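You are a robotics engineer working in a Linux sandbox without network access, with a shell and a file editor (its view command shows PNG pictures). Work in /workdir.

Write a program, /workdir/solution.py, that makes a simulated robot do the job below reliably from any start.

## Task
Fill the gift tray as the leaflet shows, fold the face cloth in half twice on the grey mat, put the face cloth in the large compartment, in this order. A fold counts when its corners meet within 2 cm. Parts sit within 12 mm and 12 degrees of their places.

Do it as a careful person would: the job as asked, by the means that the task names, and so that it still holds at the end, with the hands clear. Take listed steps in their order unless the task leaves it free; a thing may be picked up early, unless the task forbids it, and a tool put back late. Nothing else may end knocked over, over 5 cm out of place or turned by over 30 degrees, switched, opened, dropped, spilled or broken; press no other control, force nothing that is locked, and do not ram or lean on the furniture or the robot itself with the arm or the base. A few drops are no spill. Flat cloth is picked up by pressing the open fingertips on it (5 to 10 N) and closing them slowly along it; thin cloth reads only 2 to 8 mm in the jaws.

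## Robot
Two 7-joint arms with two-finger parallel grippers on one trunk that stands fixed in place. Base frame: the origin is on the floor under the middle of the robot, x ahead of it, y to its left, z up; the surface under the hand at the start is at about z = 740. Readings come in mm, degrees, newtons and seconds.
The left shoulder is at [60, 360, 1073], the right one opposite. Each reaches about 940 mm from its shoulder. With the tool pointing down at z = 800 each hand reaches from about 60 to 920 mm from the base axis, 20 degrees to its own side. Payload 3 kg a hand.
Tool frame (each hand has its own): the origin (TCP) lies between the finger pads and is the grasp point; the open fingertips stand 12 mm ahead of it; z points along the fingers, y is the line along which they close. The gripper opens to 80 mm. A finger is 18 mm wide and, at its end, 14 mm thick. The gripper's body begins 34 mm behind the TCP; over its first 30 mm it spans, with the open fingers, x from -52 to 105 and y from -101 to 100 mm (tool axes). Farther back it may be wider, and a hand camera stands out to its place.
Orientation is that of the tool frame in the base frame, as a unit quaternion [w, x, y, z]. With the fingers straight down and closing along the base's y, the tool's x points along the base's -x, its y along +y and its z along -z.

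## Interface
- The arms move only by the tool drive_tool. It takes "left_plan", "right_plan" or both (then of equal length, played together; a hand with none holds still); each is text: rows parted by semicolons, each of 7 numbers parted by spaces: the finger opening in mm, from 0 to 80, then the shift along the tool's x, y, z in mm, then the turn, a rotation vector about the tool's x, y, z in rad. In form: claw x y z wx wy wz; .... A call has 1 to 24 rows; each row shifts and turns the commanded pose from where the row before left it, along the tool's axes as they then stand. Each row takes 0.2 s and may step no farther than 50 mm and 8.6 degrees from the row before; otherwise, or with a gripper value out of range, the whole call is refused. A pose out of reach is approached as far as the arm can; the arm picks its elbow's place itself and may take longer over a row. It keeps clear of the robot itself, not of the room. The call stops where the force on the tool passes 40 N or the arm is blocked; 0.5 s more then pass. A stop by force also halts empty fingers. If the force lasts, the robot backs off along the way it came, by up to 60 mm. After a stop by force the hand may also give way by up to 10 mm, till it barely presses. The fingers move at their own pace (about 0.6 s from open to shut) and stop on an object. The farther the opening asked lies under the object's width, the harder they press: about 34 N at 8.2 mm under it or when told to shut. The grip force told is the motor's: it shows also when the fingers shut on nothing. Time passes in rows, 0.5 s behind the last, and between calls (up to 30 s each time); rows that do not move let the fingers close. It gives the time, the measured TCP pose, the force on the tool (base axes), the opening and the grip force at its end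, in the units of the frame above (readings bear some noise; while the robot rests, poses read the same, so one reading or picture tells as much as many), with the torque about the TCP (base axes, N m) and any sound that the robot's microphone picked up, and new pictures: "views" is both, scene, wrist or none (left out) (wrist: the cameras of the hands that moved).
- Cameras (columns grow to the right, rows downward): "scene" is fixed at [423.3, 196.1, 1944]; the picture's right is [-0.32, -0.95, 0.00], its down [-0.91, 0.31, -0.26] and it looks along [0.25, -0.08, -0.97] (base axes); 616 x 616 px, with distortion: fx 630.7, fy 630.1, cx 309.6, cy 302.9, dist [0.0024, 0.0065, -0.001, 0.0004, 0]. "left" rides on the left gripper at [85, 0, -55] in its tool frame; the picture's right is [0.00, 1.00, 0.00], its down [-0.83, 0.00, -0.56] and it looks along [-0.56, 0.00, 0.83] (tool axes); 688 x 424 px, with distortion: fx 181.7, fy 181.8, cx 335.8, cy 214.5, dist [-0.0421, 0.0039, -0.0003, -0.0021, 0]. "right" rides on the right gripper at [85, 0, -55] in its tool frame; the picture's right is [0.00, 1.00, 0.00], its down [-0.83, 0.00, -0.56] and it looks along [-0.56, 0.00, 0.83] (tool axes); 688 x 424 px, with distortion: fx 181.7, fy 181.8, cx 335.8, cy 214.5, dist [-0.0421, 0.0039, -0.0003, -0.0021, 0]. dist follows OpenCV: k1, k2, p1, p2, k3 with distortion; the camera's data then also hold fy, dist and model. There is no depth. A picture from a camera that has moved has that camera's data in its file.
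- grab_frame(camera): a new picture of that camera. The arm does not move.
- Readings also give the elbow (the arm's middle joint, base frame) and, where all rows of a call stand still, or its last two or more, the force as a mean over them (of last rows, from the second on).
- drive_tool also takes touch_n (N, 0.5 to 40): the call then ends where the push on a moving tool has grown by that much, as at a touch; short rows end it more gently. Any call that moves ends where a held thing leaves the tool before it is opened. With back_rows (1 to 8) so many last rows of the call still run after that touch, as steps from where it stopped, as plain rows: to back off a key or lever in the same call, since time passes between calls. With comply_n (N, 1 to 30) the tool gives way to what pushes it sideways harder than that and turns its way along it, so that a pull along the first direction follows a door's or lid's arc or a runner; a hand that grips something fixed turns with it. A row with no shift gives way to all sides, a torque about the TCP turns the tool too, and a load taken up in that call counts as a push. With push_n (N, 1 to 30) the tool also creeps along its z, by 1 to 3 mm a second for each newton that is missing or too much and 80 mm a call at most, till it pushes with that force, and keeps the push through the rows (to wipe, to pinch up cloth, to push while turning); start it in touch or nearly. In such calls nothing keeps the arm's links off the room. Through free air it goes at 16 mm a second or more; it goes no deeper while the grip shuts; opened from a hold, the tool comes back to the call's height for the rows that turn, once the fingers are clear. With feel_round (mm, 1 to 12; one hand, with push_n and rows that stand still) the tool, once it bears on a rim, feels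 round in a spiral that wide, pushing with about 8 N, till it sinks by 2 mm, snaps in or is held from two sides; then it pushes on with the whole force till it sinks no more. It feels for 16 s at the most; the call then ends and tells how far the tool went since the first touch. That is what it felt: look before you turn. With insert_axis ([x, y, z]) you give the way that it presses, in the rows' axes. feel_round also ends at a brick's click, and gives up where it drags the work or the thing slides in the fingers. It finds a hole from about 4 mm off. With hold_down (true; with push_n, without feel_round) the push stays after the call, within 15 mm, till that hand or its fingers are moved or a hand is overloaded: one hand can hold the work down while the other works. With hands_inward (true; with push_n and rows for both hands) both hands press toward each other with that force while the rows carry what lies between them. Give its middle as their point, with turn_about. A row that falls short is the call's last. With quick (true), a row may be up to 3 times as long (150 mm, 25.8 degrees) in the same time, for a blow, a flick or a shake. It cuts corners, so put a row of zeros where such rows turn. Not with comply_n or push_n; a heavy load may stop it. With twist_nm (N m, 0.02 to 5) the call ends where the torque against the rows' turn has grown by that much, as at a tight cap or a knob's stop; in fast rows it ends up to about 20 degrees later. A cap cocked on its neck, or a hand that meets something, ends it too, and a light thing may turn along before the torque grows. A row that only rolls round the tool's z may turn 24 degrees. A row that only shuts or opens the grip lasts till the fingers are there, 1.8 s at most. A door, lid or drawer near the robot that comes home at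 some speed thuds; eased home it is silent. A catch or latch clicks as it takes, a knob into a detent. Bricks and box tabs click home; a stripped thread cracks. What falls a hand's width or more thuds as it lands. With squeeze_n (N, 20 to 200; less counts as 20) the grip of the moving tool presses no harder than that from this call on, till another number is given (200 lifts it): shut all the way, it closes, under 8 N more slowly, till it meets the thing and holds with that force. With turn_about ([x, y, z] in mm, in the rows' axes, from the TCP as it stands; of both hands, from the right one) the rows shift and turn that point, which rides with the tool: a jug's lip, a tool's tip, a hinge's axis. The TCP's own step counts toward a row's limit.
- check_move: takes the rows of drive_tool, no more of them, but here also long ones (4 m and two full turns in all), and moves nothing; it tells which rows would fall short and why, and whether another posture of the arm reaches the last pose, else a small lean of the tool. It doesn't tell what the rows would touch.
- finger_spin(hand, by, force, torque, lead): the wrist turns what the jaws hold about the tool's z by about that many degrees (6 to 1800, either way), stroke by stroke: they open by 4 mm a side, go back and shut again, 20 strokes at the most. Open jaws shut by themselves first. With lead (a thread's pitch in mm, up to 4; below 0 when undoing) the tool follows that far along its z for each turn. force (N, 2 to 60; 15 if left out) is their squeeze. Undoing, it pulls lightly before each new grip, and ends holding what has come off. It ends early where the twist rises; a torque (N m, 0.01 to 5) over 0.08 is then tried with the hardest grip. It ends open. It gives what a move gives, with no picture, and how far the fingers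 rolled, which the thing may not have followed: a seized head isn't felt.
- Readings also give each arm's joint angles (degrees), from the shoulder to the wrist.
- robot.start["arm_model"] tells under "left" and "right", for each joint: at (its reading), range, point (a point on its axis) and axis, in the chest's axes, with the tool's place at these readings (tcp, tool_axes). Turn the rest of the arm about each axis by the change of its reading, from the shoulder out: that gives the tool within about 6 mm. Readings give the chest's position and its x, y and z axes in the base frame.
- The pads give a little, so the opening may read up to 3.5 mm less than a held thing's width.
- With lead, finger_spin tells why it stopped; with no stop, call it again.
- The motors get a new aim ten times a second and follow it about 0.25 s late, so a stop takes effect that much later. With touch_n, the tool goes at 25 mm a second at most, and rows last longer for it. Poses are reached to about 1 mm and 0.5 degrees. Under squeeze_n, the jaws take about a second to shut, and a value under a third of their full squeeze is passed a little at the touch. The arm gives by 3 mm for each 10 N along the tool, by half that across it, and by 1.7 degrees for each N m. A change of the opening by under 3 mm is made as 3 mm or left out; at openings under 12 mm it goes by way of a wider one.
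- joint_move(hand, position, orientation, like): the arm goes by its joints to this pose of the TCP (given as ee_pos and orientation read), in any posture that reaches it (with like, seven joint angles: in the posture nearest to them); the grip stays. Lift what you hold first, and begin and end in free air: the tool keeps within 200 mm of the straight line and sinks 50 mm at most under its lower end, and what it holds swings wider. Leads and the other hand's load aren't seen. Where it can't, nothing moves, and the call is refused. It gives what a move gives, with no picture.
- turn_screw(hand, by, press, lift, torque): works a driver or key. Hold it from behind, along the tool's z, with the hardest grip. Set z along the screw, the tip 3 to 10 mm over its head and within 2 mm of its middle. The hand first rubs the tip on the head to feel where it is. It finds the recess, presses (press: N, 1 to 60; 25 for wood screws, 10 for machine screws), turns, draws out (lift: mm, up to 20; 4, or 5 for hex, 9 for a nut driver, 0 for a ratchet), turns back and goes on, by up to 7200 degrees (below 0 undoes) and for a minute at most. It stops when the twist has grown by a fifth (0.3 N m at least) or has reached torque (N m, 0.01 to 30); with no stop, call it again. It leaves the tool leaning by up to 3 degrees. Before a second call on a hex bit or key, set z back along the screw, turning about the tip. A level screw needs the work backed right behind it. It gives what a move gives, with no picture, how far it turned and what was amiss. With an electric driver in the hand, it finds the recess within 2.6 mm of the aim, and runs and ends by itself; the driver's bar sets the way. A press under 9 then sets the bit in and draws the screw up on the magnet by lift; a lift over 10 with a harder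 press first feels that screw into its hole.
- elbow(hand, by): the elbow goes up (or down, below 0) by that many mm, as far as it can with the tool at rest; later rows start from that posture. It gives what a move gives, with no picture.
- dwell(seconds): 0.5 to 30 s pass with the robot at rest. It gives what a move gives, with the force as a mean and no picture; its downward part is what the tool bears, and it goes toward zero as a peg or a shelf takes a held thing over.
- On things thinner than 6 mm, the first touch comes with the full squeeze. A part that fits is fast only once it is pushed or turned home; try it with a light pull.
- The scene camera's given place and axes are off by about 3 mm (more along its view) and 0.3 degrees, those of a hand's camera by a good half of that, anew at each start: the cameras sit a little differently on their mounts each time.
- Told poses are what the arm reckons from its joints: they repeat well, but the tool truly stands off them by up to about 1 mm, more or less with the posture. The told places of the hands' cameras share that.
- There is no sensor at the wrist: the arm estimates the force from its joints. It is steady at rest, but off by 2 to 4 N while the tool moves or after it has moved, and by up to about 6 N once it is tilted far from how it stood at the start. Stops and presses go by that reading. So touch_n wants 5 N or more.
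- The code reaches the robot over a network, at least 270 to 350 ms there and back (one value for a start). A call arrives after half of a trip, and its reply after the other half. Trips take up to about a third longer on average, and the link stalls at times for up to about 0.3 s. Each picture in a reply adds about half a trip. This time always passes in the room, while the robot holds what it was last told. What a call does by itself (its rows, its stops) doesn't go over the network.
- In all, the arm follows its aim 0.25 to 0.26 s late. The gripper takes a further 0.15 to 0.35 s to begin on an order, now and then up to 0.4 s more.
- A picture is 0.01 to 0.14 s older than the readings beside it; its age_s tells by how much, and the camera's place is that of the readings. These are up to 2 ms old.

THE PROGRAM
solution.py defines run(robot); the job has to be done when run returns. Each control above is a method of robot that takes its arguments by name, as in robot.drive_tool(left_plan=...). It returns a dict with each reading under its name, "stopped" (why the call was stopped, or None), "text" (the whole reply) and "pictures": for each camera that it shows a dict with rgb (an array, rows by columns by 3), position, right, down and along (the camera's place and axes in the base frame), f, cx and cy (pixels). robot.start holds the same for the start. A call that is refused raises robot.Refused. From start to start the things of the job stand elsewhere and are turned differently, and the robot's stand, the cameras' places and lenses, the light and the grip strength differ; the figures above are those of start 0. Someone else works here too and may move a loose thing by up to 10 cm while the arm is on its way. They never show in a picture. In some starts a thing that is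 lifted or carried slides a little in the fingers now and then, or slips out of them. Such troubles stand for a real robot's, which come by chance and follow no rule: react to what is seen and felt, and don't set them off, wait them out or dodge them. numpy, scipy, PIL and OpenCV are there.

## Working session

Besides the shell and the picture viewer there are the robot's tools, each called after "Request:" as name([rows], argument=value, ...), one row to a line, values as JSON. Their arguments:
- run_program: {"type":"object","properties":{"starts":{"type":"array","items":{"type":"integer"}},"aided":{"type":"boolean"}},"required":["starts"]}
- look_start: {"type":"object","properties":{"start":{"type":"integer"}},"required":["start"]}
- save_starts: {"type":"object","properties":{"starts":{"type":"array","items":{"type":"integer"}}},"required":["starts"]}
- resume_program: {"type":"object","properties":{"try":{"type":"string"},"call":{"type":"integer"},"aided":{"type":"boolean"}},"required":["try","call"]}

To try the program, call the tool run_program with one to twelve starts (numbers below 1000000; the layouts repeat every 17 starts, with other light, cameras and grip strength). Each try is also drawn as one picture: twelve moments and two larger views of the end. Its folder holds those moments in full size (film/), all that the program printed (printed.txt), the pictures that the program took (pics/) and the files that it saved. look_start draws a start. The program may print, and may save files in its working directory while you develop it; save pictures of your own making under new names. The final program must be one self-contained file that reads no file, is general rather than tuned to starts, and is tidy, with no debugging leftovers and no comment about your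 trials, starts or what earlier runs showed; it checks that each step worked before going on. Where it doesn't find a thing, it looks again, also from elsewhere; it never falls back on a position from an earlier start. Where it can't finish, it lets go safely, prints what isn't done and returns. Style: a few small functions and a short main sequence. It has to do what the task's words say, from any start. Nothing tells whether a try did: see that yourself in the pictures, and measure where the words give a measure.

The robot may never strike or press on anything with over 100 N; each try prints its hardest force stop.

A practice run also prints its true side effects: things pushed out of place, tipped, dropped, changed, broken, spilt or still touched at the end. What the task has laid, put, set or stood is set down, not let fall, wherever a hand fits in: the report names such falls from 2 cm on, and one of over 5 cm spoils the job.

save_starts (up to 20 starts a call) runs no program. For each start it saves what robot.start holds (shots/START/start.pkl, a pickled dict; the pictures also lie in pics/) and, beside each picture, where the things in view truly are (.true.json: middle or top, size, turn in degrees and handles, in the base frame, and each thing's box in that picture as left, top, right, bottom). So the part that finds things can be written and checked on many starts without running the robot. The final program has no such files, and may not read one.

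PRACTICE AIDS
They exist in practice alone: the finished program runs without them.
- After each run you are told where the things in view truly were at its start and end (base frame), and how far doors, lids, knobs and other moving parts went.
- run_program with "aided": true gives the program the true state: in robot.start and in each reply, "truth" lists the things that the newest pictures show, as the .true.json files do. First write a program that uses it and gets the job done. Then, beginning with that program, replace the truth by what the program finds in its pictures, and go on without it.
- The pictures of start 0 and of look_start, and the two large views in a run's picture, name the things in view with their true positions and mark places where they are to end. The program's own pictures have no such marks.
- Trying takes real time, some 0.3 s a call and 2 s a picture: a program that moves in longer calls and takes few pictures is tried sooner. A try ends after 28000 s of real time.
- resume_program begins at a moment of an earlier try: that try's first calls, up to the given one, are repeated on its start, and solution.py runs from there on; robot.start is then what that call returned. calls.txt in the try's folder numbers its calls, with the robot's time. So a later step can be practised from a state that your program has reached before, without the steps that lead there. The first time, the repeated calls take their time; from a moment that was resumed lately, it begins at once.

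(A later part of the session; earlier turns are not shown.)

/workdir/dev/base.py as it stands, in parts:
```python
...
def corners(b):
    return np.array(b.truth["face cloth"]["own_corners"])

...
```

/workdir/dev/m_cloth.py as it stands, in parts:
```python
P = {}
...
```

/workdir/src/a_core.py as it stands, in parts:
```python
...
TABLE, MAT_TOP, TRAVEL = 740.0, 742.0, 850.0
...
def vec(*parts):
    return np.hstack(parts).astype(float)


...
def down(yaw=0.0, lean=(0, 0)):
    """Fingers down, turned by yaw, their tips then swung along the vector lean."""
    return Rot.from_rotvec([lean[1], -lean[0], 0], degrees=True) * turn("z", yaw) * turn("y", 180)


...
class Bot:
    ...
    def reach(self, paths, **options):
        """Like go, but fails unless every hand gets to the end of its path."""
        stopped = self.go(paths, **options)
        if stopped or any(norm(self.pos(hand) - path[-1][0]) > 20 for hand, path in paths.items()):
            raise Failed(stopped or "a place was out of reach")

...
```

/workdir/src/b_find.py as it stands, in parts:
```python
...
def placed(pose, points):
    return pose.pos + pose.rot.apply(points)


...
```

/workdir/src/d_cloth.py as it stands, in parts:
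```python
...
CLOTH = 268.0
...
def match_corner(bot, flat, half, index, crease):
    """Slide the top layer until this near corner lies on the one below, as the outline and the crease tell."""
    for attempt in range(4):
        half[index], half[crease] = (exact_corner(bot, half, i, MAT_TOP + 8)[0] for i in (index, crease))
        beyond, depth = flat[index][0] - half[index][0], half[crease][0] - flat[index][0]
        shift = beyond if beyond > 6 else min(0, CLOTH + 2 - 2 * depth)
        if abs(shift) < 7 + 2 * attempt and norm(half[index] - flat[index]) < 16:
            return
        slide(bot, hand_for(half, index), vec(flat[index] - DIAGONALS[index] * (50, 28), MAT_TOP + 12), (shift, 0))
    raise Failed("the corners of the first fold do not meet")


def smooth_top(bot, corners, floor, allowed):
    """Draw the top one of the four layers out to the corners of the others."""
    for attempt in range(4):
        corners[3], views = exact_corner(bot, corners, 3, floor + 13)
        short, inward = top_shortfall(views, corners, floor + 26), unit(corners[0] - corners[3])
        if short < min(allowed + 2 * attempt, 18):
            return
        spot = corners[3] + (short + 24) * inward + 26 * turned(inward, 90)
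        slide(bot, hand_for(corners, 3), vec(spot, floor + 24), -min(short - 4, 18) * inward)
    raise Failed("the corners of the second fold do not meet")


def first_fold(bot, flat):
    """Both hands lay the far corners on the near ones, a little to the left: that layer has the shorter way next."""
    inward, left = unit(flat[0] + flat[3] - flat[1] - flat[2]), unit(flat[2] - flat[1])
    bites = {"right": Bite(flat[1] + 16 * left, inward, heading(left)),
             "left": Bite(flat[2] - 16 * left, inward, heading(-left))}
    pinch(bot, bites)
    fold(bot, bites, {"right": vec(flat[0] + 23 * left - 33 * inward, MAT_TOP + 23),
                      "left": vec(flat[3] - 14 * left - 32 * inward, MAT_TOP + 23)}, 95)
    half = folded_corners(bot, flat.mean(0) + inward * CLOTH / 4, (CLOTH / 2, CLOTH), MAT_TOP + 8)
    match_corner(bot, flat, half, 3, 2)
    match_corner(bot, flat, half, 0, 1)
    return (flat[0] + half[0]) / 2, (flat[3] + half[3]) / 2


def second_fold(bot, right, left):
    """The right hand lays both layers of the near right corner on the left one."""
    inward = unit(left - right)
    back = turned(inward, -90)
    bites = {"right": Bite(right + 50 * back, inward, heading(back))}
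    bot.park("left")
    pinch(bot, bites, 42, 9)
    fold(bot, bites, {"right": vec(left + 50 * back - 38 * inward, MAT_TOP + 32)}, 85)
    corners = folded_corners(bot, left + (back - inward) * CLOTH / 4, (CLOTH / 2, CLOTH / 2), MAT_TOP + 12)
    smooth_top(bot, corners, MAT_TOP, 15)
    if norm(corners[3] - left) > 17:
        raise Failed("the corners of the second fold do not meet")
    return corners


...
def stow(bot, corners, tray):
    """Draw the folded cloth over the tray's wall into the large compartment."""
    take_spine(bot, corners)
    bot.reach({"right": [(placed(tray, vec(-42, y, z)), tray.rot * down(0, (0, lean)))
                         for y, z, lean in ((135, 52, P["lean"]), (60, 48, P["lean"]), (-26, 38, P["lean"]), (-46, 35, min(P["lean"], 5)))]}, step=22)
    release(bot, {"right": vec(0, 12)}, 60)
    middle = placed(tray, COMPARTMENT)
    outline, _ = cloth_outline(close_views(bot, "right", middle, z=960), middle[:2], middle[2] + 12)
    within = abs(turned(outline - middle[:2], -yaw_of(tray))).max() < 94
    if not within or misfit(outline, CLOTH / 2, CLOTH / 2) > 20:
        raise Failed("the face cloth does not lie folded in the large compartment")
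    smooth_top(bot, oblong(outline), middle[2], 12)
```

```bash
cd /workdir; cat src/a_core.py src/e_main.py; cat dev/build.sh dev/m_all.py dev/m_cloth.py dev/hook.py
```

```text
"""Fill the gift tray, fold the face cloth twice on the mat and lay it in the tray.

Lengths are in mm and angles in degrees, all in the robot's base frame.
"""
from collections import namedtuple
from itertools import product

import cv2
import numpy as np
from scipy.optimize import least_squares
from scipy.spatial import cKDTree
from scipy.spatial.transform import Rotation as Rot

SIDE = {"left": 1, "right": -1}
TABLE, MAT_TOP, TRAVEL = 740.0, 742.0, 850.0
UP = np.array([0.0, 0.0, 1.0])
CLEAR_ROWS = 250  # the fingers show below this row of a wrist picture

# Hue from, hue to, saturation from, to, and brightness from, to, against the white table.
COLOURS = {
    "blue": (185, 228, 0.28, 1.0, 0.06, 9.0),
    "pink": (-25, 17, 0.13, 0.50, 0.30, 9.0),
    "yellow": (36, 60, 0.48, 1.0, 0.15, 9.0),
    "green": (66, 168, 0.07, 1.0, 0.08, 9.0),
    "grey": (175, 265, 0.05, 0.30, 0.12, 0.75),
    "brown": (-20, 45, 0.14, 1.0, 0.0, 0.72),
}

Pose = namedtuple("Pose", "pos rot")


class Failed(Exception):
    """A step that could not be done."""


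# ---------------------------------------------------------------- geometry

def vec(*parts):
    return np.hstack(parts).astype(float)


def norm(v):
    return np.linalg.norm(v, axis=-1)


def unit(v):
    return v / max(norm(v), 1e-9)


def turn(axis, degrees):
    return Rot.from_euler(axis, degrees, degrees=True)


def heading(v):
    return np.degrees(np.arctan2(v[1], v[0]))


def towards(yaw):
    return vec(np.cos(np.radians(yaw)), np.sin(np.radians(yaw)))


def wrap(angle, period=360):
    return (angle + period / 2) % period - period / 2


def down(yaw=0.0, lean=(0, 0)):
    """Fingers down, turned by yaw, their tips then swung along the vector lean."""
    return Rot.from_rotvec([lean[1], -lean[0], 0], degrees=True) * turn("z", yaw) * turn("y", 180)


def shoulder(hand):
    return vec(60, 360 * SIDE[hand], 1073)


def spare_reach(hand, pos, rot):
    """How much farther the arm could stretch from this pose of its tool."""
    x, y, z = rot.inv().apply(shoulder(hand) - pos).T
    return 719 - np.hypot(z + 210, np.hypot(x, y) - 88)


# ---------------------------------------------------------------- robot

class View:
    """A wrist picture, undistorted and white-balanced."""

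    def __init__(self, pic, white):
        lens = np.array([[pic["f"], 0, pic["cx"]], [0, pic.get("fy", pic["f"]), pic["cy"]], [0, 0, 1]])
        rgb = cv2.undistort(pic["rgb"], lens, vec(pic.get("dist", np.zeros(5))))[:CLEAR_ROWS]
        self.rgb = cv2.GaussianBlur(np.float32(rgb / white), (0, 0), 0.9)
        self.hsv = cv2.cvtColor(self.rgb, cv2.COLOR_RGB2HSV)
        self.eye = vec(pic["position"])
        self.matrix = lens @ np.array([pic["right"], pic["down"], pic["along"]])

    def pixels(self, points):
        q = (points - self.eye) @ self.matrix.T
        return q[..., :2] / np.maximum(q[..., 2:], 1)

    def ground(self, pixels, z):
        rays = np.c_[pixels, np.ones(len(pixels))] @ np.linalg.inv(self.matrix).T
        return self.eye + rays * (z - self.eye[2]) / np.minimum(rays[:, 2:], -1e-3)

    def inside(self, pixels):
        return np.all((pixels > 1) & (pixels < vec(self.hsv.shape[1::-1]) - 2), axis=-1)

    def mask(self, colour):
        h0, h1, s0, s1, v0, v1 = COLOURS[colour]
        h, s, v = cv2.split(self.hsv)
        hit = ((h - h0) % 360 < h1 - h0) & (s > s0) & (s <= s1) & (v > v0) & (v < v1)
        return cv2.medianBlur(np.uint8(hit), 3)

    def sample(self, image, points):
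        """The image's values where these points show, NaN where they are out of sight."""
        pixels = self.pixels(points)
        seen = self.inside(pixels)
        u, v = np.moveaxis(np.where(seen[..., None], pixels, 0).round().astype(int), -1, 0)
        return np.where(seen, image[v, u], np.nan)


class Bot:
    """The robot, moved by way points in the base frame."""

    def __init__(self, robot):
        self.robot, self.state = robot, robot.start
        self.grip = {hand: 80.0 for hand in SIDE}
        self.white = {}

    def pos(self, hand):
        return vec(self.state[hand + "_ee_pos"])

    def rot(self, hand):
        return Rot.from_quat(np.roll(self.state[hand + "_orientation"], -1))

    def width(self, hand):
        return self.state[hand + "_grip_width"]

    def force(self, hand):
        return vec(self.state[hand + "_contact_force"])

    def look(self, hand):
        pic = self.robot.grab_frame(camera=hand)["pictures"][hand]
        if hand not in self.white:
            band = cv2.blur(pic["rgb"], (5, 5))[100:CLEAR_ROWS].reshape(-1, 3)
            self.white[hand] = np.mean(band[band.min(1) >= np.percentile(band.min(1), 70)], axis=0)
        return View(pic, self.white[hand])

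    def go(self, paths, step=45.0, still=0, **options):
        """Run hand -> [(pos, rot, opening), ...]; None keeps a value. Returns why it stopped."""
        now = {hand: (self.pos(hand), self.rot(hand), self.grip[hand]) for hand in paths}
        rows = {hand: [] for hand in paths}
        for points in zip(*paths.values()):
            goal = {hand: [old if new is None else new for old, new in zip(now[hand], (*point, None, None, None))]
                    for hand, point in zip(paths, points)}
            count = max(max(norm(goal[h][0] - now[h][0]) / step,
                            norm(angles(h, goal[h][1]) - angles(h, now[h][1])) / 7) for h in paths)
            for hand in paths:
                rows[hand] += rows_between(hand, now[hand], goal[hand], max(1, int(np.ceil(count))))
            now = goal
        for hand in paths:
            self.grip[hand] = now[hand][2]
            rows[hand] += [f"{self.grip[hand]:.1f} 0 0 0 0 0 0"] * still
        for first in range(0, len(rows[hand]), 24):
            plans = {hand + "_plan": ";".join(rows[hand][first:first + 24]) for hand in paths}
            self.state = self.robot.drive_tool(**plans, **options)
            if self.state["stopped"]:
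                break
        return self.state["stopped"]

    def move(self, hand, pos=None, rot=None, opening=None, **options):
        return self.go({hand: [(pos, rot, opening)]}, **options)

    def reach(self, paths, **options):
        """Like go, but fails unless every hand gets to the end of its path."""
        stopped = self.go(paths, **options)
        if stopped or any(norm(self.pos(hand) - path[-1][0]) > 20 for hand, path in paths.items()):
            raise Failed(stopped or "a place was out of reach")

    def travel(self, goals):
        """Take each hand to its (pos, rot, opening), going up first and over what is on the table."""
        def over(pos):
            return vec(pos[:2], max(pos[2], TRAVEL))
        self.reach({hand: [(over(self.pos(hand)),), (over(pos), *rest), (pos,)]
                    for hand, (pos, *rest) in goals.items()})

    def park(self, *hands):
        goals = {hand: (vec(500, 420 * SIDE[hand], 1020), down(), 80) for hand in hands}
        if any(norm(self.pos(hand) - goal[0]) > 60 for hand, goal in goals.items()):
            self.travel(goals)


def angles(hand, rot):
    """The yaw and lean of down() for this orientation, the yaw within the wrist's range."""
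    tips = rot.apply(UP)
    lean = unit(tips[:2]) * np.degrees(np.arccos(np.clip(-tips[2], -1, 1)))
    yaw = heading((down() * down(0, lean).inv() * rot).apply([-1, 0, 0]))
    return vec(wrap(yaw + 45 * SIDE[hand]) - 45 * SIDE[hand], lean)


def rows_between(hand, start, end, count):
    a, b = angles(hand, start[1]), angles(hand, end[1])
    rots = [down(x[0], x[1:]) for x in np.linspace(a, b, count + 1)]
    openings = np.linspace(start[2], end[2], count + 1)[1:]
    shift = (end[0] - start[0]) / count
    return [" ".join(f"{x:.5f}" for x in vec(opening, r0.inv().apply(shift), (r0.inv() * r1).as_rotvec()))
            for opening, r0, r1 in zip(openings, rots, rots[1:])]




# ---------------------------------------------------------------- the job

def fold_and_stow(bot, mat):
    middle = vec(mat.pos[0] - 45, 0.6 * mat.pos[1])  # on the mat, and in reach of both arms
    for _ in range(5):
        try:
            flat = flatten(bot, mat, find_fixture(bot, TRAY)[0], middle)
            corners = second_fold(bot, *first_fold(bot, flat))
            tray, _ = find_tray(bot)
            stow(bot, corners, tray)
            return tray
        except Failed as reason:
            print(f"Starting over with the face cloth: {reason}")
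            put_back(bot, middle)
    raise Failed("the face cloth does not lie folded in the large compartment")


def run(robot):
    bot = Bot(robot)
    to_do = [f"put the {part.name} in the tray" for part in (DISH, SOAP, BALM)] + ["fold and put away the face cloth"]
    try:
        mat, _ = find_fixture(bot, MAT)
        for part in (DISH, SOAP, BALM):
            fill(bot, part, mat)
            del to_do[0]
        tray = fold_and_stow(bot, mat)
        to_do = ["see that the parts still sit in the tray"]
        for part in (SOAP, BALM):
            if not in_place(close_views(bot, "right", seat(tray, part).pos), part, tray):
                fill(bot, part, mat)
        bot.park(*SIDE)
        print("Done.")
    except (Failed, robot.Refused) as reason:
        print(f"Stopped, because {reason}. Not done: {'; '.join(to_do)}.")
        free_hands(bot)
#!/bin/sh
cd /workdir && cat src/[a-e]*.py dev/$1.py dev/hook.py > solution.py && python3 -c "import ast;ast.parse(open('solution.py').read())" && python3 -m pyflakes solution.py 2>/dev/null; true


P = {}
def run(robot):
    bot = Bot(robot)
    P["lean"] = 0 if int(TRUTH["soap dish"]["centre"][0]) in (870, 788, 617, 806) else 20; print("P", P)
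    mat, views = find_fixture(bot, MAT)
    fold_and_stow(bot, mat)

# ---------------- dev hook
import time as _time, pickle as _pickle
_T0 = _time.time(); TRUTH = {}; _LAST = {}; BOT = []
np.set_printoptions(precision=1, suppress=True, linewidth=250)
def _note(s):
    for x in s.get("truth") or []:
        TRUTH[x["name"].replace(" stick", "")] = x
    out = []
    for n in ("soap dish", "gift soap", "lip balm", "gift tray"):
        if n in TRUTH:
            t = TRUTH[n]; v = (t["centre"], t["yaw"], t["tilt"])
            if _LAST.get(n) != v: out.append("%s %s" % (n, str(v).replace(".0", "")))
            _LAST[n] = v
    t = TRUTH.get("face cloth")
    if t and "own_corners" in t:
        v = np.array(t["own_corners"]).astype(int)
        if "c" not in _LAST or abs(v - _LAST["c"]).max() > 2:
            out.append("cloth %s %s %s" % (str(v.tolist()).replace(" ", ""), t["lies_open"], t["top_z"])); _LAST["c"] = v
    return " ".join(out)
class _Spy:
    def __init__(s, r):
        s.r = r; s.start = r.start; s.Refused = r.Refused; s.n = 0; print(_note(r.start))
    def grab_frame(s, **k):
        x = s.r.grab_frame(**k); s.n += 1; print(" #%d look %s %s" % (s.n, k["camera"], _note(x))); return x
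    def __getattr__(s, name):
        def call(**k):
            x = getattr(s.r, name)(**k); s.n += 1
            hs = [h for h in SIDE if h + "_plan" in k or k.get("hand") == h]
            if "left_ee_pos" in x:
                print(" #%d t%.0f r%.0f" % (s.n, x["clock"], _time.time() - _T0), *["%s%s a%s F%s w%.1f" % (h[0], vec(x[h + "_ee_pos"]), angles(h, Rot.from_quat(np.roll(x[h + "_orientation"], -1))).round().astype(int), vec(x[h + "_contact_force"]).round().astype(int), x[h + "_grip_width"]) for h in hs], (x["stopped"] or "")[:400 if "limit" in (x["stopped"] or "") else 90].replace("the force on the tool changed by as much as was asked; the", "touch"), _note(x))
            return x
        return call
def _wrap(name, show):
    if name in globals():
        f = globals()[name]
        def g(*a, **k):
            t = _time.process_time(); r = f(*a, **k); print("  >", name, show(r, *a), "(%.1fs)" % (_time.process_time() - t)); return r
        globals()[name] = g
def _loc(p, views, th, *a):
    t = TRUTH.get(th.name)
    if p is None: return th.name + " None"
    return "%s %s yaw %.0f tilt %.0f" % (th.name, p.pos, yaw_of(p), tilt(p)) + (" ERR %s %.1f" % (p.pos - t.get("centre", t.get("top")), wrap(yaw_of(p) - t["yaw"], 90)) if t else "")
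_wrap("locate", _loc)
#_wrap("explain", lambda r, g, *a: "%.2f n%d" % (r[0], len(g)))
_wrap("choose_grip", lambda r, h, part, pose, pts, spot: "%s %s op %s clear %.0f end %s %s" % (r[0].pos, angles(h, r[0].rot), r[2], clearance(pts, r[0], r[2]), r[3].pos, angles(h, r[3].rot)))
_run = run
def run(robot):
    import contextlib, traceback
    with open("log.txt", "w", buffering=1) as f, contextlib.redirect_stdout(f):
        try: _run(_Spy(robot))
        except Exception: print("CRASH", traceback.format_exc()[-600:])
    print("".join(l[:130].rstrip() + "\n" for l in open("log.txt") if l[0].isupper()) + "REAL %.0f" % (_time.time() - _T0))
_wrap("ring_shift", lambda r, v, tray: "%s ERR %s" % (r, tray.pos + r - TRUTH["gift tray"]["centre"] if TRUTH and r is not None else ""))
_wrap("route", lambda r, *a: str(r.round().tolist()))
_wrap("hang", lambda r, *a: "%.1f" % r)
_wrap("set_down", lambda r, *a: "%.1f" % r)
_VIEWS = []; _NTOP = [0]
_look = Bot.look
def _lk(self, hand):
    v = _look(self, hand); _VIEWS.append(v); del _VIEWS[:-4]; return v
Bot.look = _lk
def _outl(r, _VIEWS, middle, *a):
    st = np.arange(240, -240, -1.5); pts = raised(middle + grid(st, st), 746)
    ims = [cv2.remap((np.clip(v.rgb * .9, 0, 1) * 255).astype(np.uint8), np.float32(v.pixels(pts)), None, cv2.INTER_CUBIC) for v in _VIEWS]
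    im = ims[-1].copy(); im[:, :160] = ims[-2][:, :160]
    px = lambda p: (int((240 - (p[1] - middle[1])) / 1.5), int((240 - (p[0] - middle[0])) / 1.5))
    for p in r[0][::2]: cv2.circle(im, px(p), 0, (255, 255, 255))
    for c in find_corners(*r)[:6]:
        cv2.line(im, px(c.pos), px(c.pos + 20 * c.inward), (255, 255, 0)); cv2.putText(im, "%.1f" % c.flaw, px(c.pos - 25 * c.inward + vec(-5, 15)), 0, 0.35, (255, 255, 0))
    t = TRUTH.get("face cloth")
    for p in (t or {}).get("own_corners", []): cv2.circle(im, px(p), 3, (255, 0, 0), 1)
    _NTOP[0] += 1
    cv2.imwrite("top%02d.png" % _NTOP[0], im[..., ::-1])
    _pickle.dump((r, middle, t, [(v.eye, v.matrix, np.float16(v.rgb)) for v in _VIEWS]), open("top%02d.pkl" % _NTOP[0], "wb"))
    return "top%02d rect %s" % (_NTOP[0], vec(*cv2.minAreaRect(np.float32(r[0]))))
_wrap("cloth_outline", _outl)
_wrap("choose_bites", lambda r, *a: str(r))

_ORDER = []
def _gaps(tag):
    if "own_corners" not in TRUTH.get("face cloth", {}): return ""
    C = np.array(TRUTH["face cloth"]["own_corners"])[:, :2]
    if tag == "flatten":
        _ORDER[:] = [int(np.argmax(C @ w)) for w in ((-1, 1), (1, 1), (1, -1), (-1, -1))]; return ""
    C = C[_ORDER or [0, 1, 2, 3]]; far = max(int(norm(C[i] - C[j])) for i in range(4) for j in range(i))
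    rel = np.array([C[1] - C[0], C[2] - C[3]]) if far > 150 else C[1:] - C[0]
    return "\nG %s %d %s" % (tag, max(norm(rel)) if far > 150 else far, str(np.round(rel).astype(int).tolist()).replace(" ", ""))
for _n in ("flatten", "fold", "slide"): _wrap(_n, lambda r, *a, n=_n: _gaps(n) + (" by %s" % np.round(a[3]) if n == "slide" else ""))
_wrap("top_shortfall", lambda r, *a: "%.1f" % r + _gaps("short%.0f" % r))
_wrap("exact_corner", lambda r, b, c, i, z: "%d %s" % (i, r[0]))
_wrap("misfit", lambda r, *a: "%.1f" % r)
```

```bash
cd /workdir; cat src/b_find.py src/c_parts.py
```

```text
# ---------------------------------------------------------------- finding rigid things

def prism(length, width, radius, heights):
    """Points on the edges of a box with rounded upright corners."""
    arcs = [(np.sign(d) * (vec(length, width) / 2 - radius) + radius * d)
            for d in map(towards, np.arange(11.25, 360, 22.5))]
    return np.array([vec(p, z) for p in arcs for z in heights])


# hull: the coloured body; cap: a white piece that may hide some of it; seat: its place in the tray.
Thing = namedtuple("Thing", "name colour size hull cap seat", defaults=(None, None))
MAT = Thing("grey mat", "grey", vec(370, 380, 2), prism(370, 380, 0, [1]))
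TRAY = Thing("gift tray", "brown", vec(288, 194, 28), prism(288, 194, 0, [-14, 14]))
DISH = Thing("soap dish", "blue", vec(96, 58, 24), np.r_[prism(96, 58, 7, [12]), prism(93, 55, 7, [-11])],
             seat=vec(94, 20.5, 4))
SOAP = Thing("gift soap", "pink", vec(72, 42, 24),
             np.r_[prism(72, 42, 4, [-9, 9]), prism(67, 37, 2, [-12, 12])], seat=vec(94, 20.5, 20))
BALM = Thing("lip balm", "yellow", vec(21, 21, 60), prism(20, 20, 10, [-30, 8]),
             cap=prism(21, 21, 10.5, [8, 30]), seat=vec(94, -65.5, 22))


def tilt(pose):
    return np.degrees(np.arccos(np.clip(pose.rot.apply(UP)[2], -1, 1)))


def yaw_of(pose):
    return heading(pose.rot.apply([1, 0, 0]))


def placed(pose, points):
    return pose.pos + pose.rot.apply(points)


def foot(thing, pose):
    return placed(pose, thing.hull)[:, 2].min()


def outside(points, corners):
    """Distance of points from the convex hull of corners, below zero within it."""
    hull = corners[cv2.convexHull(np.float32(corners), returnPoints=False)[:, 0]]
    edges = np.roll(hull, -1, axis=0) - hull
    hull, edges = hull[norm(edges) > 1e-3], edges[norm(edges) > 1e-3]
    normals = edges[:, ::-1] * [1, -1] / norm(edges)[:, None]
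    return np.max(points @ normals.T - np.sum(hull * normals, axis=1), axis=1)


def off_silhouette(view, thing, pose, pixels):
    """Distance of pixels from the coloured silhouette that the thing has in this pose."""
    gap = outside(pixels, view.pixels(placed(pose, thing.hull)))
    if thing.cap is not None and pose.rot.inv().apply(view.eye - pose.pos)[2] > thing.cap[:, 2].min():
        gap = np.maximum(gap, -outside(pixels, view.pixels(placed(pose, thing.cap))))
    return gap


Blob = namedtuple("Blob", "view middle outline filled")


def contours(mask):
    return cv2.findContours(np.uint8(mask), cv2.RETR_EXTERNAL, cv2.CHAIN_APPROX_NONE)[0]


def blobs(view, thing):
    """Patches of the thing's colour and size within reach; its deeper tone parts it from like neighbours."""
    found, mask = [], view.mask(thing.colour)
    for saturation in (0, 0.73):
        for contour in contours(mask & (view.hsv[..., 1] > saturation)):
            outline, z = contour[:, 0].astype(float), TABLE + thing.size.min() / 2
            middle, sides, _ = cv2.minAreaRect(np.float32(view.ground(outline, z)[:, :2]))
            outline = outline[view.inside(outline)]
            fits = min(sides) > 0.35 * min(thing.size[:2]) and max(sides) < 1.3 * norm(thing.size) + 20
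            if fits and len(outline) > 12 and 380 < middle[0] < 1000 and abs(middle[1]) < 650:
                filled = cv2.drawContours(np.zeros_like(mask), [contour], 0, 1, -1)
                found.append(Blob(view, vec(middle, z), outline[::1 + len(outline) // 90], filled))
                mask = mask & ~filled
    return found


def overlap(blob, thing, pose, blur):
    """How well a blob and the silhouette, grown by blur, cover each other, from 0 to 1."""
    corners = np.r_[blob.outline, blob.view.pixels(placed(pose, thing.hull))]
    axes = np.linspace(corners.min(0) - 1, corners.max(0) + 1, 40).round().T
    pixels = np.stack(np.meshgrid(*axes), -1).reshape(-1, 2)
    pixels = pixels[blob.view.inside(pixels)].astype(int)
    model = off_silhouette(blob.view, thing, pose, pixels) < blur
    seen = blob.filled[pixels[:, 1], pixels[:, 0]] > 0
    return np.sum(model & seen) / max(np.sum(model | seen), 1)


def fit(group, thing, guess, free):
    """Score and pose near guess that explain the blobs; free picks from x, y, z and the turns."""
    def pose_of(values):
        change = np.zeros(6)
        change[free] = values[:-1]
        return Pose(guess.pos + change[:3], Rot.from_rotvec(change[3:], degrees=True) * guess.rot)

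    def errors(values):
        pose, blur = pose_of(values), values[-1]
        gaps = [off_silhouette(b.view, thing, pose, b.outline) + 0.5 - blur for b in group]
        return vec(*gaps, blur + blur ** 3 / 4, 0.01 * values, [min(0, foot(thing, pose) - TABLE)] * 40)

    values = np.zeros(len(free) + 1)
    for loss in ("soft_l1", "cauchy"):
        values = least_squares(errors, values, loss=loss, x_scale=10, ftol=1e-3, max_nfev=20).x
    pose, blur = pose_of(values), np.clip(values[-1], -1.5, 1.5)
    rests = -4 < foot(thing, pose) - TABLE < 65
    return rests * np.mean([overlap(blob, thing, pose, blur) for blob in group]), pose


def best(scored):
    return max(scored, key=lambda pair: pair[0], default=(-np.inf, None))


def explain(group, thing, floor):
    """Score and pose of the thing, upright on the floor unless another pose fits clearly better."""
    middle = np.mean([blob.middle for blob in group], axis=0)
    stand = vec(middle[:2], floor + thing.size[2] / 2)
    score, pose = best(fit(group, thing, Pose(stand, turn("z", yaw)), [0, 1, 5]) for yaw in (0, 60, -60))
    if thing.seat is not None and len(group) > 1:
        fallen = [Pose(middle, turn("xz", [90, yaw])) for yaw in range(0, 360, 72) if score < 0.85]
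        other = best(fit(group, thing, guess, list(range(6))) for guess in [pose] + fallen)
        if thing is not BALM and tilt(other[1]) > 90:
            other = other[0], Pose(other[1].pos, other[1].rot * turn("x", 180))
        differs = tilt(other[1]) > 6 or other[1].pos[2] > stand[2] + 3
        if differs and 1 - other[0] < 0.7 * (1 - score) - 0.02:
            return other
    return score, pose


def locate(views, thing, near=None, floor=TABLE):
    """The pose of the thing that best explains the views, or None."""
    seen = [blobs(view, thing) for view in views]
    tried, results = [], []
    for seed in sum(seen, []):
        if near is not None and norm((seed.middle - near)[:2]) > 130:
            continue
        if all(norm(seed.middle - other) > 20 for other in tried):
            tried.append(seed.middle)
            group = [min(found, key=lambda b: norm(b.middle - seed.middle)) for found in seen if found]
            group = [blob for blob in group if norm(blob.middle - seed.middle) < 70]
            score, pose = explain(group, thing, floor)
            results.append((score - 0.2 * (1 - len(group) / len(views)), pose))
    score, pose = best(results)
    return pose if score > 0.6 else None


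def survey(bot, hand, round_=0):
    """Two views of this hand's side of the table, from other places in each round."""
    x, shift = ((560, 0), (660, 40), (500, -60))[round_ % 3]
    bot.park(*set(SIDE) - {hand})
    views = []
    for y in (330, 170):
        bot.travel({hand: (vec(x, SIDE[hand] * (y + shift), 1040), down(0, (5, 0)), 80)})
        views.append(bot.look(hand))
    return views


def close_views(bot, hand, target, round_=0, facing=True, z=TRAVEL):
    """Two views from just above; where they face each other, the camera's offset cancels out."""
    out = unit((target - shoulder(hand))[:2])
    yaws = heading(out) + SIDE[hand] * vec((50, -130) if facing else (35, -45)) + (0, 45, -35)[round_ % 3]
    bot.park(*set(SIDE) - {hand})
    views = []
    for yaw in sorted(yaws, key=lambda yaw: abs(yaw - angles(hand, bot.rot(hand))[0])):
        for lean in range(0, 60, 10):
            pos, rot = vec(target[:2] - out * (z - target[2]) * np.tan(np.radians(lean)), z), down(yaw, out * lean)
            if spare_reach(hand, pos, rot) > 15:
                break
        bot.travel({hand: (pos, rot, 80)})
        views.append(bot.look(hand))
    return views


def find_fixture(bot, thing):
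    """Pose of the mat or the tray, its x pointing away from the robot, and the views it was seen in."""
    for round_ in range(3):
        views = survey(bot, "right", round_)
        pose = locate(views, thing)
        if pose:
            return Pose(pose.pos, turn("z", wrap(yaw_of(pose), 180))), views
    raise Failed(f"the {thing.name} was not found")


def grid(xs, ys):
    return np.stack(np.meshgrid(xs, ys, indexing="ij"), -1)


def raised(points, z):
    return np.insert(np.asarray(points, float), 2, z, axis=-1)


def seat(tray, part):
    return Pose(placed(tray, part.seat), tray.rot * turn("z", 90))


def ring_shift(view, tray):
    """How far the balm's ring lies from where this pose of the tray has it; None if it is not seen."""
    steps = np.arange(-34, 34.1, 0.25)
    cells = grid(steps, steps)
    pixels = view.pixels(raised(seat(tray, BALM).pos[:2] + cells, TABLE + 22))
    image = cv2.remap(view.rgb[..., 1], np.float32(pixels), None, cv2.INTER_LINEAR)
    radius = norm(cells[48:-48, 48:-48])
    match = cv2.matchTemplate(image, np.float32((radius > 12.5) & (radius < 18.5)), cv2.TM_CCOEFF_NORMED,
                              mask=np.uint8(radius < 22))
    match = np.nan_to_num(match, posinf=0)
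    return vec(cells[88:-88, 88:-88].reshape(-1, 2)[match.argmax()], 0) if match.max() > 0.5 else None


def find_tray(bot):
    tray, views = find_fixture(bot, TRAY)
    shifts = [ring_shift(view, tray) for view in close_views(bot, "right", seat(tray, BALM).pos)]
    if all(shift is not None for shift in shifts):
        tray = Pose(tray.pos + np.mean(shifts, axis=0), tray.rot)
    return tray, views


# ---------------------------------------------------------------- gripping parts

TABLE_CELLS = grid(np.arange(400, 1050, 5), np.arange(-550, 700, 5)).reshape(-1, 2)


def fixtures(mat, tray):
    """Points on the leaflets that stand behind the mat and on the tray's walls."""
    x, y = (TABLE_CELLS - mat.pos[:2]).T
    leaflets = raised(TABLE_CELLS, TABLE + (x - 195) * 1.37)[(x > 195) & ((abs(y + 115) < 215) | (y > 470))]
    x, y, _ = tray.rot.inv().apply(raised(TABLE_CELLS, 0) - tray.pos).T
    walls = (abs(x) < 145) & (abs(y) < 98) & ((abs(x) > 138) | (abs(y) > 91) | (abs(x - 47) < 4))
    return np.r_[leaflets[::3], raised(TABLE_CELLS[walls], TABLE + TRAY.size[2])]


def obstacles(views, mat, tray, part, pose):
    """Points on the fixtures and on all coloured things but the part."""
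    points = [fixtures(mat, tray)]
    cells = TABLE_CELLS[outside(TABLE_CELLS, placed(pose, part.hull)[:, :2]) > 12]
    masks = [cv2.dilate(sum(map(view.mask, ("blue", "pink", "yellow", "green"))), None) for view in views]
    for z in TABLE + np.arange(8, 65, 7):
        votes = np.array([view.sample(mask, raised(cells, z)) for view, mask in zip(views, masks)])
        cells = cells[(np.sum(votes > 0, axis=0) > 1) & (np.sum(votes == 0, axis=0) == 0)]
        points.append(raised(cells, z))
    balm = part is not BALM and locate(views, BALM)
    return np.vstack(points + ([placed(balm, np.r_[BALM.hull, BALM.cap])] if balm else []))


def clearance(points, grip, opening):
    """Least distance of the fingers, the hand and its camera from these points and from the table."""
    gap = opening / 2
    boxes = np.array([[(-9, gap, -10), (9, gap + 15, 12)], [(-11, gap, -34), (11, gap + 27, -10)],
                      [(-30, 0, -110), (30, 101, -34)], [(-52, 0, -110), (102, 25, -40)],
                      [(-70, 0, -260), (70, 70, -110)]])
    local = grip.rot.inv().apply(points - grip.pos)
    local[:, 1] = abs(local[:, 1])
    beyond = np.maximum(boxes[:, :1] - local, local - boxes[:, 1:]).max(axis=2)
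    corners = np.array([corner for box in boxes[1:] for corner in product(*box.T)])
    return min(beyond.min(initial=99), placed(grip, corners)[:, 2].min() - TABLE + 8)


def grips(part, pose):
    """(cost, tool pose, width, opening) of the ways to take a part."""
    along = pose.rot.apply(UP if part is BALM else [1, 0, 0])
    standing = abs(along[2]) > 0.85
    across = heading(along) if part is BALM else heading(pose.rot.apply([0, 1, 0])) - 90
    yaws = range(0, 360, 15) if part is BALM and tilt(pose) < 5 else (across, across + 180)
    shifts = [12] if part is BALM else [np.sign(along[2]) * 26] if standing else (0, 14, -14, 28, -28)
    for yaw, lean, shift, (skew, room) in product(yaws, range(-50, 51, 10), shifts,
                                                  ((0, 22), (0, 12), (15, 22), (-15, 22))):
        grip = Pose(pose.pos + along * shift + UP * (0 if standing else 6), down(yaw + skew, towards(yaw + skew) * lean))
        yield abs(lean) / 10 + abs(shift) / 14 + (abs(skew) + 22 - room) / 2, grip, part.size[1], part.size[1] + room
    if part is BALM and not standing:
        for yaw in (across - 90, across + 90):
            yield 10, Pose(pose.pos + UP * 6, down(yaw)), part.size[2], 80


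def righted(hand, part, pose, grip, spot):
    """Cost and tool pose of standing the gripped part on the spot, or else of laying it with its top to the arm."""
    closing, top = grip.rot.apply([0, 1, 0]), pose.rot.apply(UP)
    swing = Rot.from_rotvec(closing * np.arctan2(np.cross(top, UP) @ closing, top[2]))
    swings = [(abs(yaw) / 30, turn("z", yaw) * swing) for yaw in (0, 60, -60, 120, -120, 180) if abs(closing @ top) < 0.5]
    for cost, swing in swings + [(18, turn("z", heading(shoulder(hand) - spot) - heading(top)))]:
        pos = spot + swing.apply(grip.pos - pose.pos) - UP * foot(part, Pose(0, swing * pose.rot))
        end = Pose(pos, swing * grip.rot)
        if norm(angles(hand, end.rot)[1:]) < 53 and spare_reach(hand, *end) > 10 and clearance(UP[None], end, 40) > 6:
            break
    return cost, end


def choose_grip(hand, part, pose, points, spot):
    """The grip with the most room around the hand: its pose, width and opening, and its pose at the spot."""
    points = points[norm((points - pose.pos)[:, :2]) < 220]
    scored = []
    for cost, grip, width, opening in grips(part, pose):
        if spare_reach(hand, *grip) > 3:
            room = clearance(points, grip, opening)
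            twist = angles(hand, grip.rot)[0] - heading(grip.pos - shoulder(hand)) + 20 * SIDE[hand]
            detour, end = righted(hand, part, pose, grip, spot)
            worth = 4 * min(room, 0) + min(room, 12) + min(room, 25) / 10 - cost - detour - (twist / 90) ** 2
            scored.append((worth, (grip, width, opening, end)))
    if not scored:
        raise Failed(f"the {part.name} is out of reach")
    return best(scored)[1]


def route(points, mat, part, pose, grip, goal, lifts):
    """Way points from the grip to above the goal, as low and as short as the things around allow."""
    def room(pos):
        near = points[norm((points - pos)[:, :2]) < 140] - pos + grip.pos
        beside = np.max(abs(pose.rot.inv().apply(near - pose.pos)) - part.size / 2, axis=1)
        return min(clearance(near, grip, part.size[1]), beside.min(initial=99))

    start, goal = grip.pos[:2], goal[:2]
    vias = mat.pos[:2] + grid(np.arange(-150, 151, 50), np.arange(-300, 301, 60)).reshape(-1, 2)
    vias = [(start + goal) / 2] + sorted(vias, key=lambda via: norm(via - start) + norm(via - goal))[:40]
    for lift in lifts:
        for via in vias:
            way = raised([start, via, goal], grip.pos[2] + lift)
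            enough = np.clip(room(way[0]) - 1, 2, 10)
            if all(room(pos) > enough for pos in np.linspace(way[:-1], way[1:], 14).reshape(-1, 3)):
                return way
    return raised([start, start - vec(60, 0), goal], TRAVEL)


def free_spot(points, mat):
    """A clear place on the mat that both arms reach."""
    spots = raised(mat.pos[:2] + grid(np.arange(-140, 60, 10), np.arange(-130, 131, 10)).reshape(-1, 2), MAT_TOP)
    reach = np.min([spare_reach(hand, spots, down()) for hand in SIDE], axis=0)
    room = cKDTree(points[:, :2]).query(spots[:, :2])[0]
    return spots[np.argmax(np.minimum(room, 100) + 3 * np.minimum(reach, 40) + 0.2 * spots[:, 0])]


def pick(bot, hand, part, pose, grip, opening, width):
    """Take the part, if it still lies where it was seen. Returns how much higher than planned it is held."""
    bot.travel({hand: (vec(grip.pos[:2], TRAVEL), grip.rot, opening)})
    if not any(overlap(blob, part, pose, 0) > (0.45 if part is BALM else 0.7) for blob in blobs(bot.look(hand), part)):
        raise Failed(f"the {part.name} has moved")
    bot.move(hand, grip.pos + UP * 36, step=25)
    bot.move(hand, grip.pos, step=4, touch_n=8)
    if norm(bot.pos(hand) - grip.pos) > 9:
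        raise Failed(f"the hand did not get to the {part.name}")
    bot.move(hand, opening=0, still=2)
    if not max(width - 6, 1) < bot.width(hand) < width + 5:
        raise Failed(f"the {part.name} is not in the fingers")
    return bot.pos(hand)[2] - grip.pos[2]


def carry(bot, hand, way, rot):
    bot.reach({hand: [(way[0],), (way[1],), (way[2], rot)]}, step=25)
    if bot.width(hand) < 1:
        raise Failed("the part slipped out of the fingers")


def set_down(bot, hand, pos, gap):
    """Lower what is held, slowly over the last gap, until it bears. Returns the height left."""
    if bot.pos(hand)[2] > pos[2] + gap + 10:
        bot.move(hand, pos + UP * gap, step=15)
    bot.move(hand, pos - UP * 4, step=2.5, touch_n=6)
    return bot.pos(hand)[2] - pos[2]


def let_go(bot, hand, room=14):
    bot.move(hand, opening=min(80, max(bot.width(hand) + room, bot.grip[hand])), still=1)
    bot.move(hand, vec(bot.pos(hand)[:2], max(bot.pos(hand)[2], TRAVEL)), step=25)


def free_hands(bot):
    """Put down whatever is still held and raise the hands."""
    for hand in SIDE:
        if bot.grip[hand] == 0 and bot.width(hand) > 1:
            bot.move(hand, vec(bot.pos(hand)[:2], TABLE + 18), step=5, touch_n=6)
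        if bot.grip[hand] == 0 or bot.pos(hand)[2] < TRAVEL - 10:
            let_go(bot, hand)


def bring_to_mat(bot, hand, part, pose, points, mat):
    """Stand the part upright where the right hand can take it."""
    spot = free_spot(points, mat)
    grip, width, opening, end = choose_grip(hand, part, pose, points, spot)
    way = route(points, mat, part, pose, grip, end.pos, (14, 40, 78) if tilt(pose) < 10 else (60, 90))
    pick(bot, hand, part, pose, grip, opening, width)
    carry(bot, hand, way, end.rot)
    set_down(bot, hand, end.pos, 20)
    let_go(bot, hand)
    return spot


# ---------------------------------------------------------------- filling the tray

def hold(part, pose, aside=0):
    """The tool's pose for putting a part in: no finger fits beside the dish, so it goes by an end wall."""
    if part is DISH:
        return Pose(placed(pose, vec(46 + aside, 0, 9.5)), pose.rot * down(-90))
    return Pose(placed(pose, vec(0, 0, 10)), pose.rot * down())


def hang(view, part, pose):
    """How far the held part has slid down from this pose."""
    score, seen = best(fit([blob], part, pose, [2]) for blob in blobs(view, part))
    return pose.pos[2] - seen.pos[2] if score > 0.6 else 0


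def insert(bot, part, tray, higher):
    """Lower the held part into its seat; False if the tray has moved or the part does not go in."""
    hand, goal = "right", seat(tray, part)
    end, view = hold(part, goal), bot.look(hand)
    shift = ring_shift(view, tray)
    if shift is None or norm(shift) > 8:
        return False
    target = end.pos + UP * higher
    target += UP * hang(view, part, Pose(goal.pos + bot.pos(hand) - target, goal.rot))
    bot.reach({hand: [(vec(target[:2], bot.pos(hand)[2]), end.rot)]}, step=15)
    if set_down(bot, hand, target, 24) > 2.5:
        bot.move(hand, push_n=10, feel_round=4, still=8)
    return bot.pos(hand)[2] < target[2] + (9 if part is BALM else 18)


def put_in_tray(bot, part, pose, points, mat, tray, attempt):
    hand, goal = "right", seat(tray, part)
    pose = Pose(pose.pos, turn("z", 90 if part is BALM else wrap(yaw_of(pose) - 120, 180) + 120))
    opening, width = (20, 4) if part is DISH else (part.size[1] + 22, part.size[1])
    grip, end = hold(part, pose, (4, 6, 7.5)[attempt % 3]), hold(part, goal)
    way = route(points, mat, part, pose, grip, placed(end, vec(-30 * (part is not SOAP), 0, 0)), (56, 78))
    higher = pick(bot, hand, part, pose, grip, opening, width)
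    carry(bot, hand, way, end.rot)
    if not insert(bot, part, tray, higher):
        bot.reach({hand: [(vec(bot.pos(hand)[:2], way[2][2]),)]}, step=15)
        carry(bot, hand, way[::-1], grip.rot)
        raise Failed(f"the {part.name} did not go in")
    let_go(bot, hand, 10)
    return goal.pos


def in_place(views, part, tray):
    goal = seat(tray, part)
    if part is BALM:  # its ring hides too much to locate it, but its body shows in the hole from all sides
        axis = goal.pos - np.outer(range(10, 24), UP)
        return all(np.mean(view.sample(view.mask("yellow"), axis)) > 0.6 for view in views)
    pose = locate(views, part, goal.pos, goal.pos[2] - part.size[2] / 2)
    return pose and norm(pose.pos - goal.pos) < 8 and abs(wrap(yaw_of(pose) - yaw_of(goal), 180)) < 7 and tilt(pose) < 10


def floor_under(pos, part, mat, tray):
    goal = seat(tray, part).pos
    if norm((pos - goal)[:2]) < 20:
        return goal[2] - part.size[2] / 2
    for base, thing, z in ((tray, TRAY, TABLE + 6), (mat, MAT, MAT_TOP)):
        if outside(pos[None, :2], placed(base, thing.hull)[:, :2]) < 0:
            return z
    return TABLE


def search(bot, part, attempt):
    for hand, round_ in product(SIDE, range(3)):
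        views = survey(bot, hand, attempt + round_)
        pose = locate(views, part)
        if pose:
            return pose.pos, views
    raise Failed(f"the {part.name} was not found")


def fill(bot, part, mat):
    """Bring one part to its place in the tray, by way of the mat, as no one arm reaches both."""
    tray = near = None
    for attempt in range(14):
        try:
            if near is None:
                tray, right_views = find_tray(bot)
                near, views = search(bot, part, attempt)
            hand = "right" if spare_reach("right", near, down()) > 25 and near[1] < mat.pos[1] + 150 else "left"
            close = close_views(bot, hand, near, attempt // 2, hand == "right")
            if in_place(close, part, tray):
                return
            pose = locate(close, part, near, floor_under(near, part, mat, tray))
            if not pose:
                raise Failed(f"the {part.name} is not where it was expected")
            points = obstacles(close + (right_views if hand == "right" else views), mat, tray, part, pose)
            room = np.min(norm((points - pose.pos)[:, :2]))
            if hand == "right" and tilt(pose) < 5 and foot(part, pose) < TABLE + 5 and room > 55:
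                near = put_in_tray(bot, part, pose, points, mat, tray, attempt)
            else:
                near = bring_to_mat(bot, hand, part, pose, points, mat)
        except Failed as reason:
            print(f"Looking again: {reason}")
            free_hands(bot)
            near = None
    raise Failed(f"the {part.name} is not in its place")
```

```bash
cd /workdir; for s in 0 1 2 4 6 15 16; do echo "== $s"; grep -E "^(G|P) " runs/026_start$s/log.txt; done
```

```text
== 0
P {'lean': 0}
G fold 6 [[0,3],[2,6]] (0.1s)
G fold 15 [[3,8],[6,11],[-4,-1]] (0.0s)
G short14 15 [[3,8],[6,11],[-4,-1]] (0.0s)
G short16 18 [[3,0],[5,5],[-5,-10]] (0.0s)
G slide 18 [[3,3],[6,13],[-6,-1]] by [-1. 12.] (0.0s)
G short16 18 [[3,3],[6,13],[-6,-1]] (0.0s)
G slide 21 [[4,8],[7,20],[-5,7]] by [-0. 11.] (0.1s)
G short16 21 [[4,8],[7,20],[-5,7]] (0.0s)
== 1
P {'lean': 0}
G fold 10 [[-7,0],[0,10]] (0.1s)
G slide 11 [[-7,0],[-6,10]] by [-9.  0.] (0.0s)
G fold 9 [[-6,3],[-8,3],[-3,-5]] (0.1s)
G short10 9 [[-6,3],[-8,3],[-3,-5]] (0.0s)
G short14 12 [[-2,0],[-4,-3],[-3,-12]] (0.0s)
G slide 8 [[-2,2],[-4,1],[-4,-6]] by [-0. 10.] (0.0s)
G short10 8 [[-2,2],[-4,1],[-4,-6]] (0.0s)
== 2
P {'lean': 0}
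G fold 9 [[1,0],[-1,9]] (0.1s)
G fold 12 [[2,8],[4,9],[2,-3]] (0.0s)
G short13 12 [[2,8],[4,9],[2,-3]] (0.0s)
G short15 14 [[2,4],[4,9],[1,-5]] (0.0s)
G slide 15 [[2,5],[5,15],[1,3]] by [-1. 11.] (0.0s)
G short14 15 [[2,5],[5,15],[1,3]] (0.0s)
== 4
P {'lean': 0}
G fold 10 [[2,3],[-2,10]] (0.1s)
G slide 7 [[2,3],[3,7]] by [8. 0.] (0.0s)
G fold 14 [[3,8],[1,8],[-5,-4]] (0.1s)
G short13 14 [[3,8],[1,8],[-5,-4]] (0.0s)
G short14 13 [[8,6],[8,11],[6,-1]] (0.0s)
G slide 18 [[8,6],[10,16],[7,5]] by [-0.  9.] (0.0s)
G short12 18 [[8,6],[10,16],[7,5]] (0.0s)
== 6
P {'lean': 20}
G fold 7 [[-6,0],[2,7]] (0.1s)
G fold 7 [[-5,2],[-2,3],[-4,-4]] (0.1s)
G short8 7 [[-5,2],[-2,3],[-4,-4]] (0.0s)
G short15 14 [[-2,0],[3,4],[-2,-10]] (0.0s)
G slide 11 [[-1,2],[3,6],[-2,-4]] by [-0. 11.] (0.0s)
G short12 11 [[-1,2],[3,6],[-2,-4]] (0.0s)
== 15
P {'lean': 20}
G fold 9 [[3,1],[1,9]] (0.1s)
G slide 10 [[3,1],[-2,10]] by [-8.  0.] (0.0s)
G fold 14 [[3,5],[3,4],[1,-9]] (0.0s)
G short15 14 [[3,5],[3,4],[1,-9]] (0.0s)
G slide 12 [[4,9],[4,8],[-1,-2]] by [ 0. 11.] (0.0s)
G short12 12 [[4,9],[4,8],[-1,-2]] (0.0s)
G short16 16 [[3,-1],[1,-1],[-6,-15]] (0.0s)
G slide 17 [[5,7],[4,7],[-6,-6]] by [-0. 12.] (0.0s)
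G short14 17 [[5,7],[4,7],[-6,-6]] (0.0s)
G slide 14 [[6,10],[5,11],[-5,0]] by [-0. 10.] (0.0s)
G short11 14 [[6,10],[5,11],[-5,0]] (0.0s)
== 16
P {'lean': 20}
G fold 7 [[0,-1],[2,7]] (0.1s)
G fold 13 [[2,1],[4,5],[-5,-5]] (0.1s)
G short10 13 [[2,1],[4,5],[-5,-5]] (0.0s)
G short18 20 [[4,1],[6,3],[-6,-14]] (0.0s)
G slide 19 [[4,4],[6,11],[-6,-4]] by [-1. 14.] (0.0s)
G short16 19 [[4,4],[6,11],[-6,-4]] (0.0s)
G slide 19 [[6,7],[7,18],[-6,3]] by [-1. 12.] (0.0s)
G short16 19 [[6,7],[7,18],[-6,3]] (0.0s)
```

```bash
cd /workdir; python3 - <<'E'
p='src/d_cloth.py'; s=open(p).read()
def rep(a,b):
    global s
    assert s.count(a)==1,(a,s.count(a)); s=s.replace(a,b)
rep('''    bot.reach({"right": [(placed(tray, vec(-42, y, z)), tray.rot * down(0, (0, lean)))
                         for y, z, lean in ((135, 52, P["lean"]), (60, 48, P["lean"]), (-26, 38, P["lean"]), (-46, 35, min(P["lean"], 5)))]}, step=22)
''','''    way = [placed(tray, vec(-42, y, z)) for y, z in ((135, 52), (60, 48), (-26, 38), (-46, 35))]
    bot.reach({"right": [(pos, tray.rot * down()) for pos in way]}, step=22)
''')
rep('''def smooth_top(bot, corners, floor, allowed):''','''def smooth_top(bot, corners, floor):''')
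rep('''    for attempt in range(4):
        corners[3], views = exact''','''    for allowed in (16, 18, 19, 20):
        corners[3], views = exact''')
rep("if short < min(allowed + 2 * attempt, 18):","if short < allowed:")
rep("-min(short - 4, 18) * inward","-min(short - 7, 18) * inward")
rep("smooth_top(bot, corners, MAT_TOP, 15)","smooth_top(bot, corners, MAT_TOP)")
rep("middle[2], 12)\n","middle[2])\n")
rep("flat[0] + 23 * left","flat[0] + 26 * left")
rep("flat[3] - 14 * left","flat[3] - 12 * left")
rep("50 * back - 38 * inward","50 * back - 36 * inward")
rep("min(0, CLOTH + 2 - 2 * depth)","min(0, CLOTH + 6 - 2 * depth)")
open(p,'w').write(s)
E
dev/build.sh m_all; nproc
```

```text
2
```

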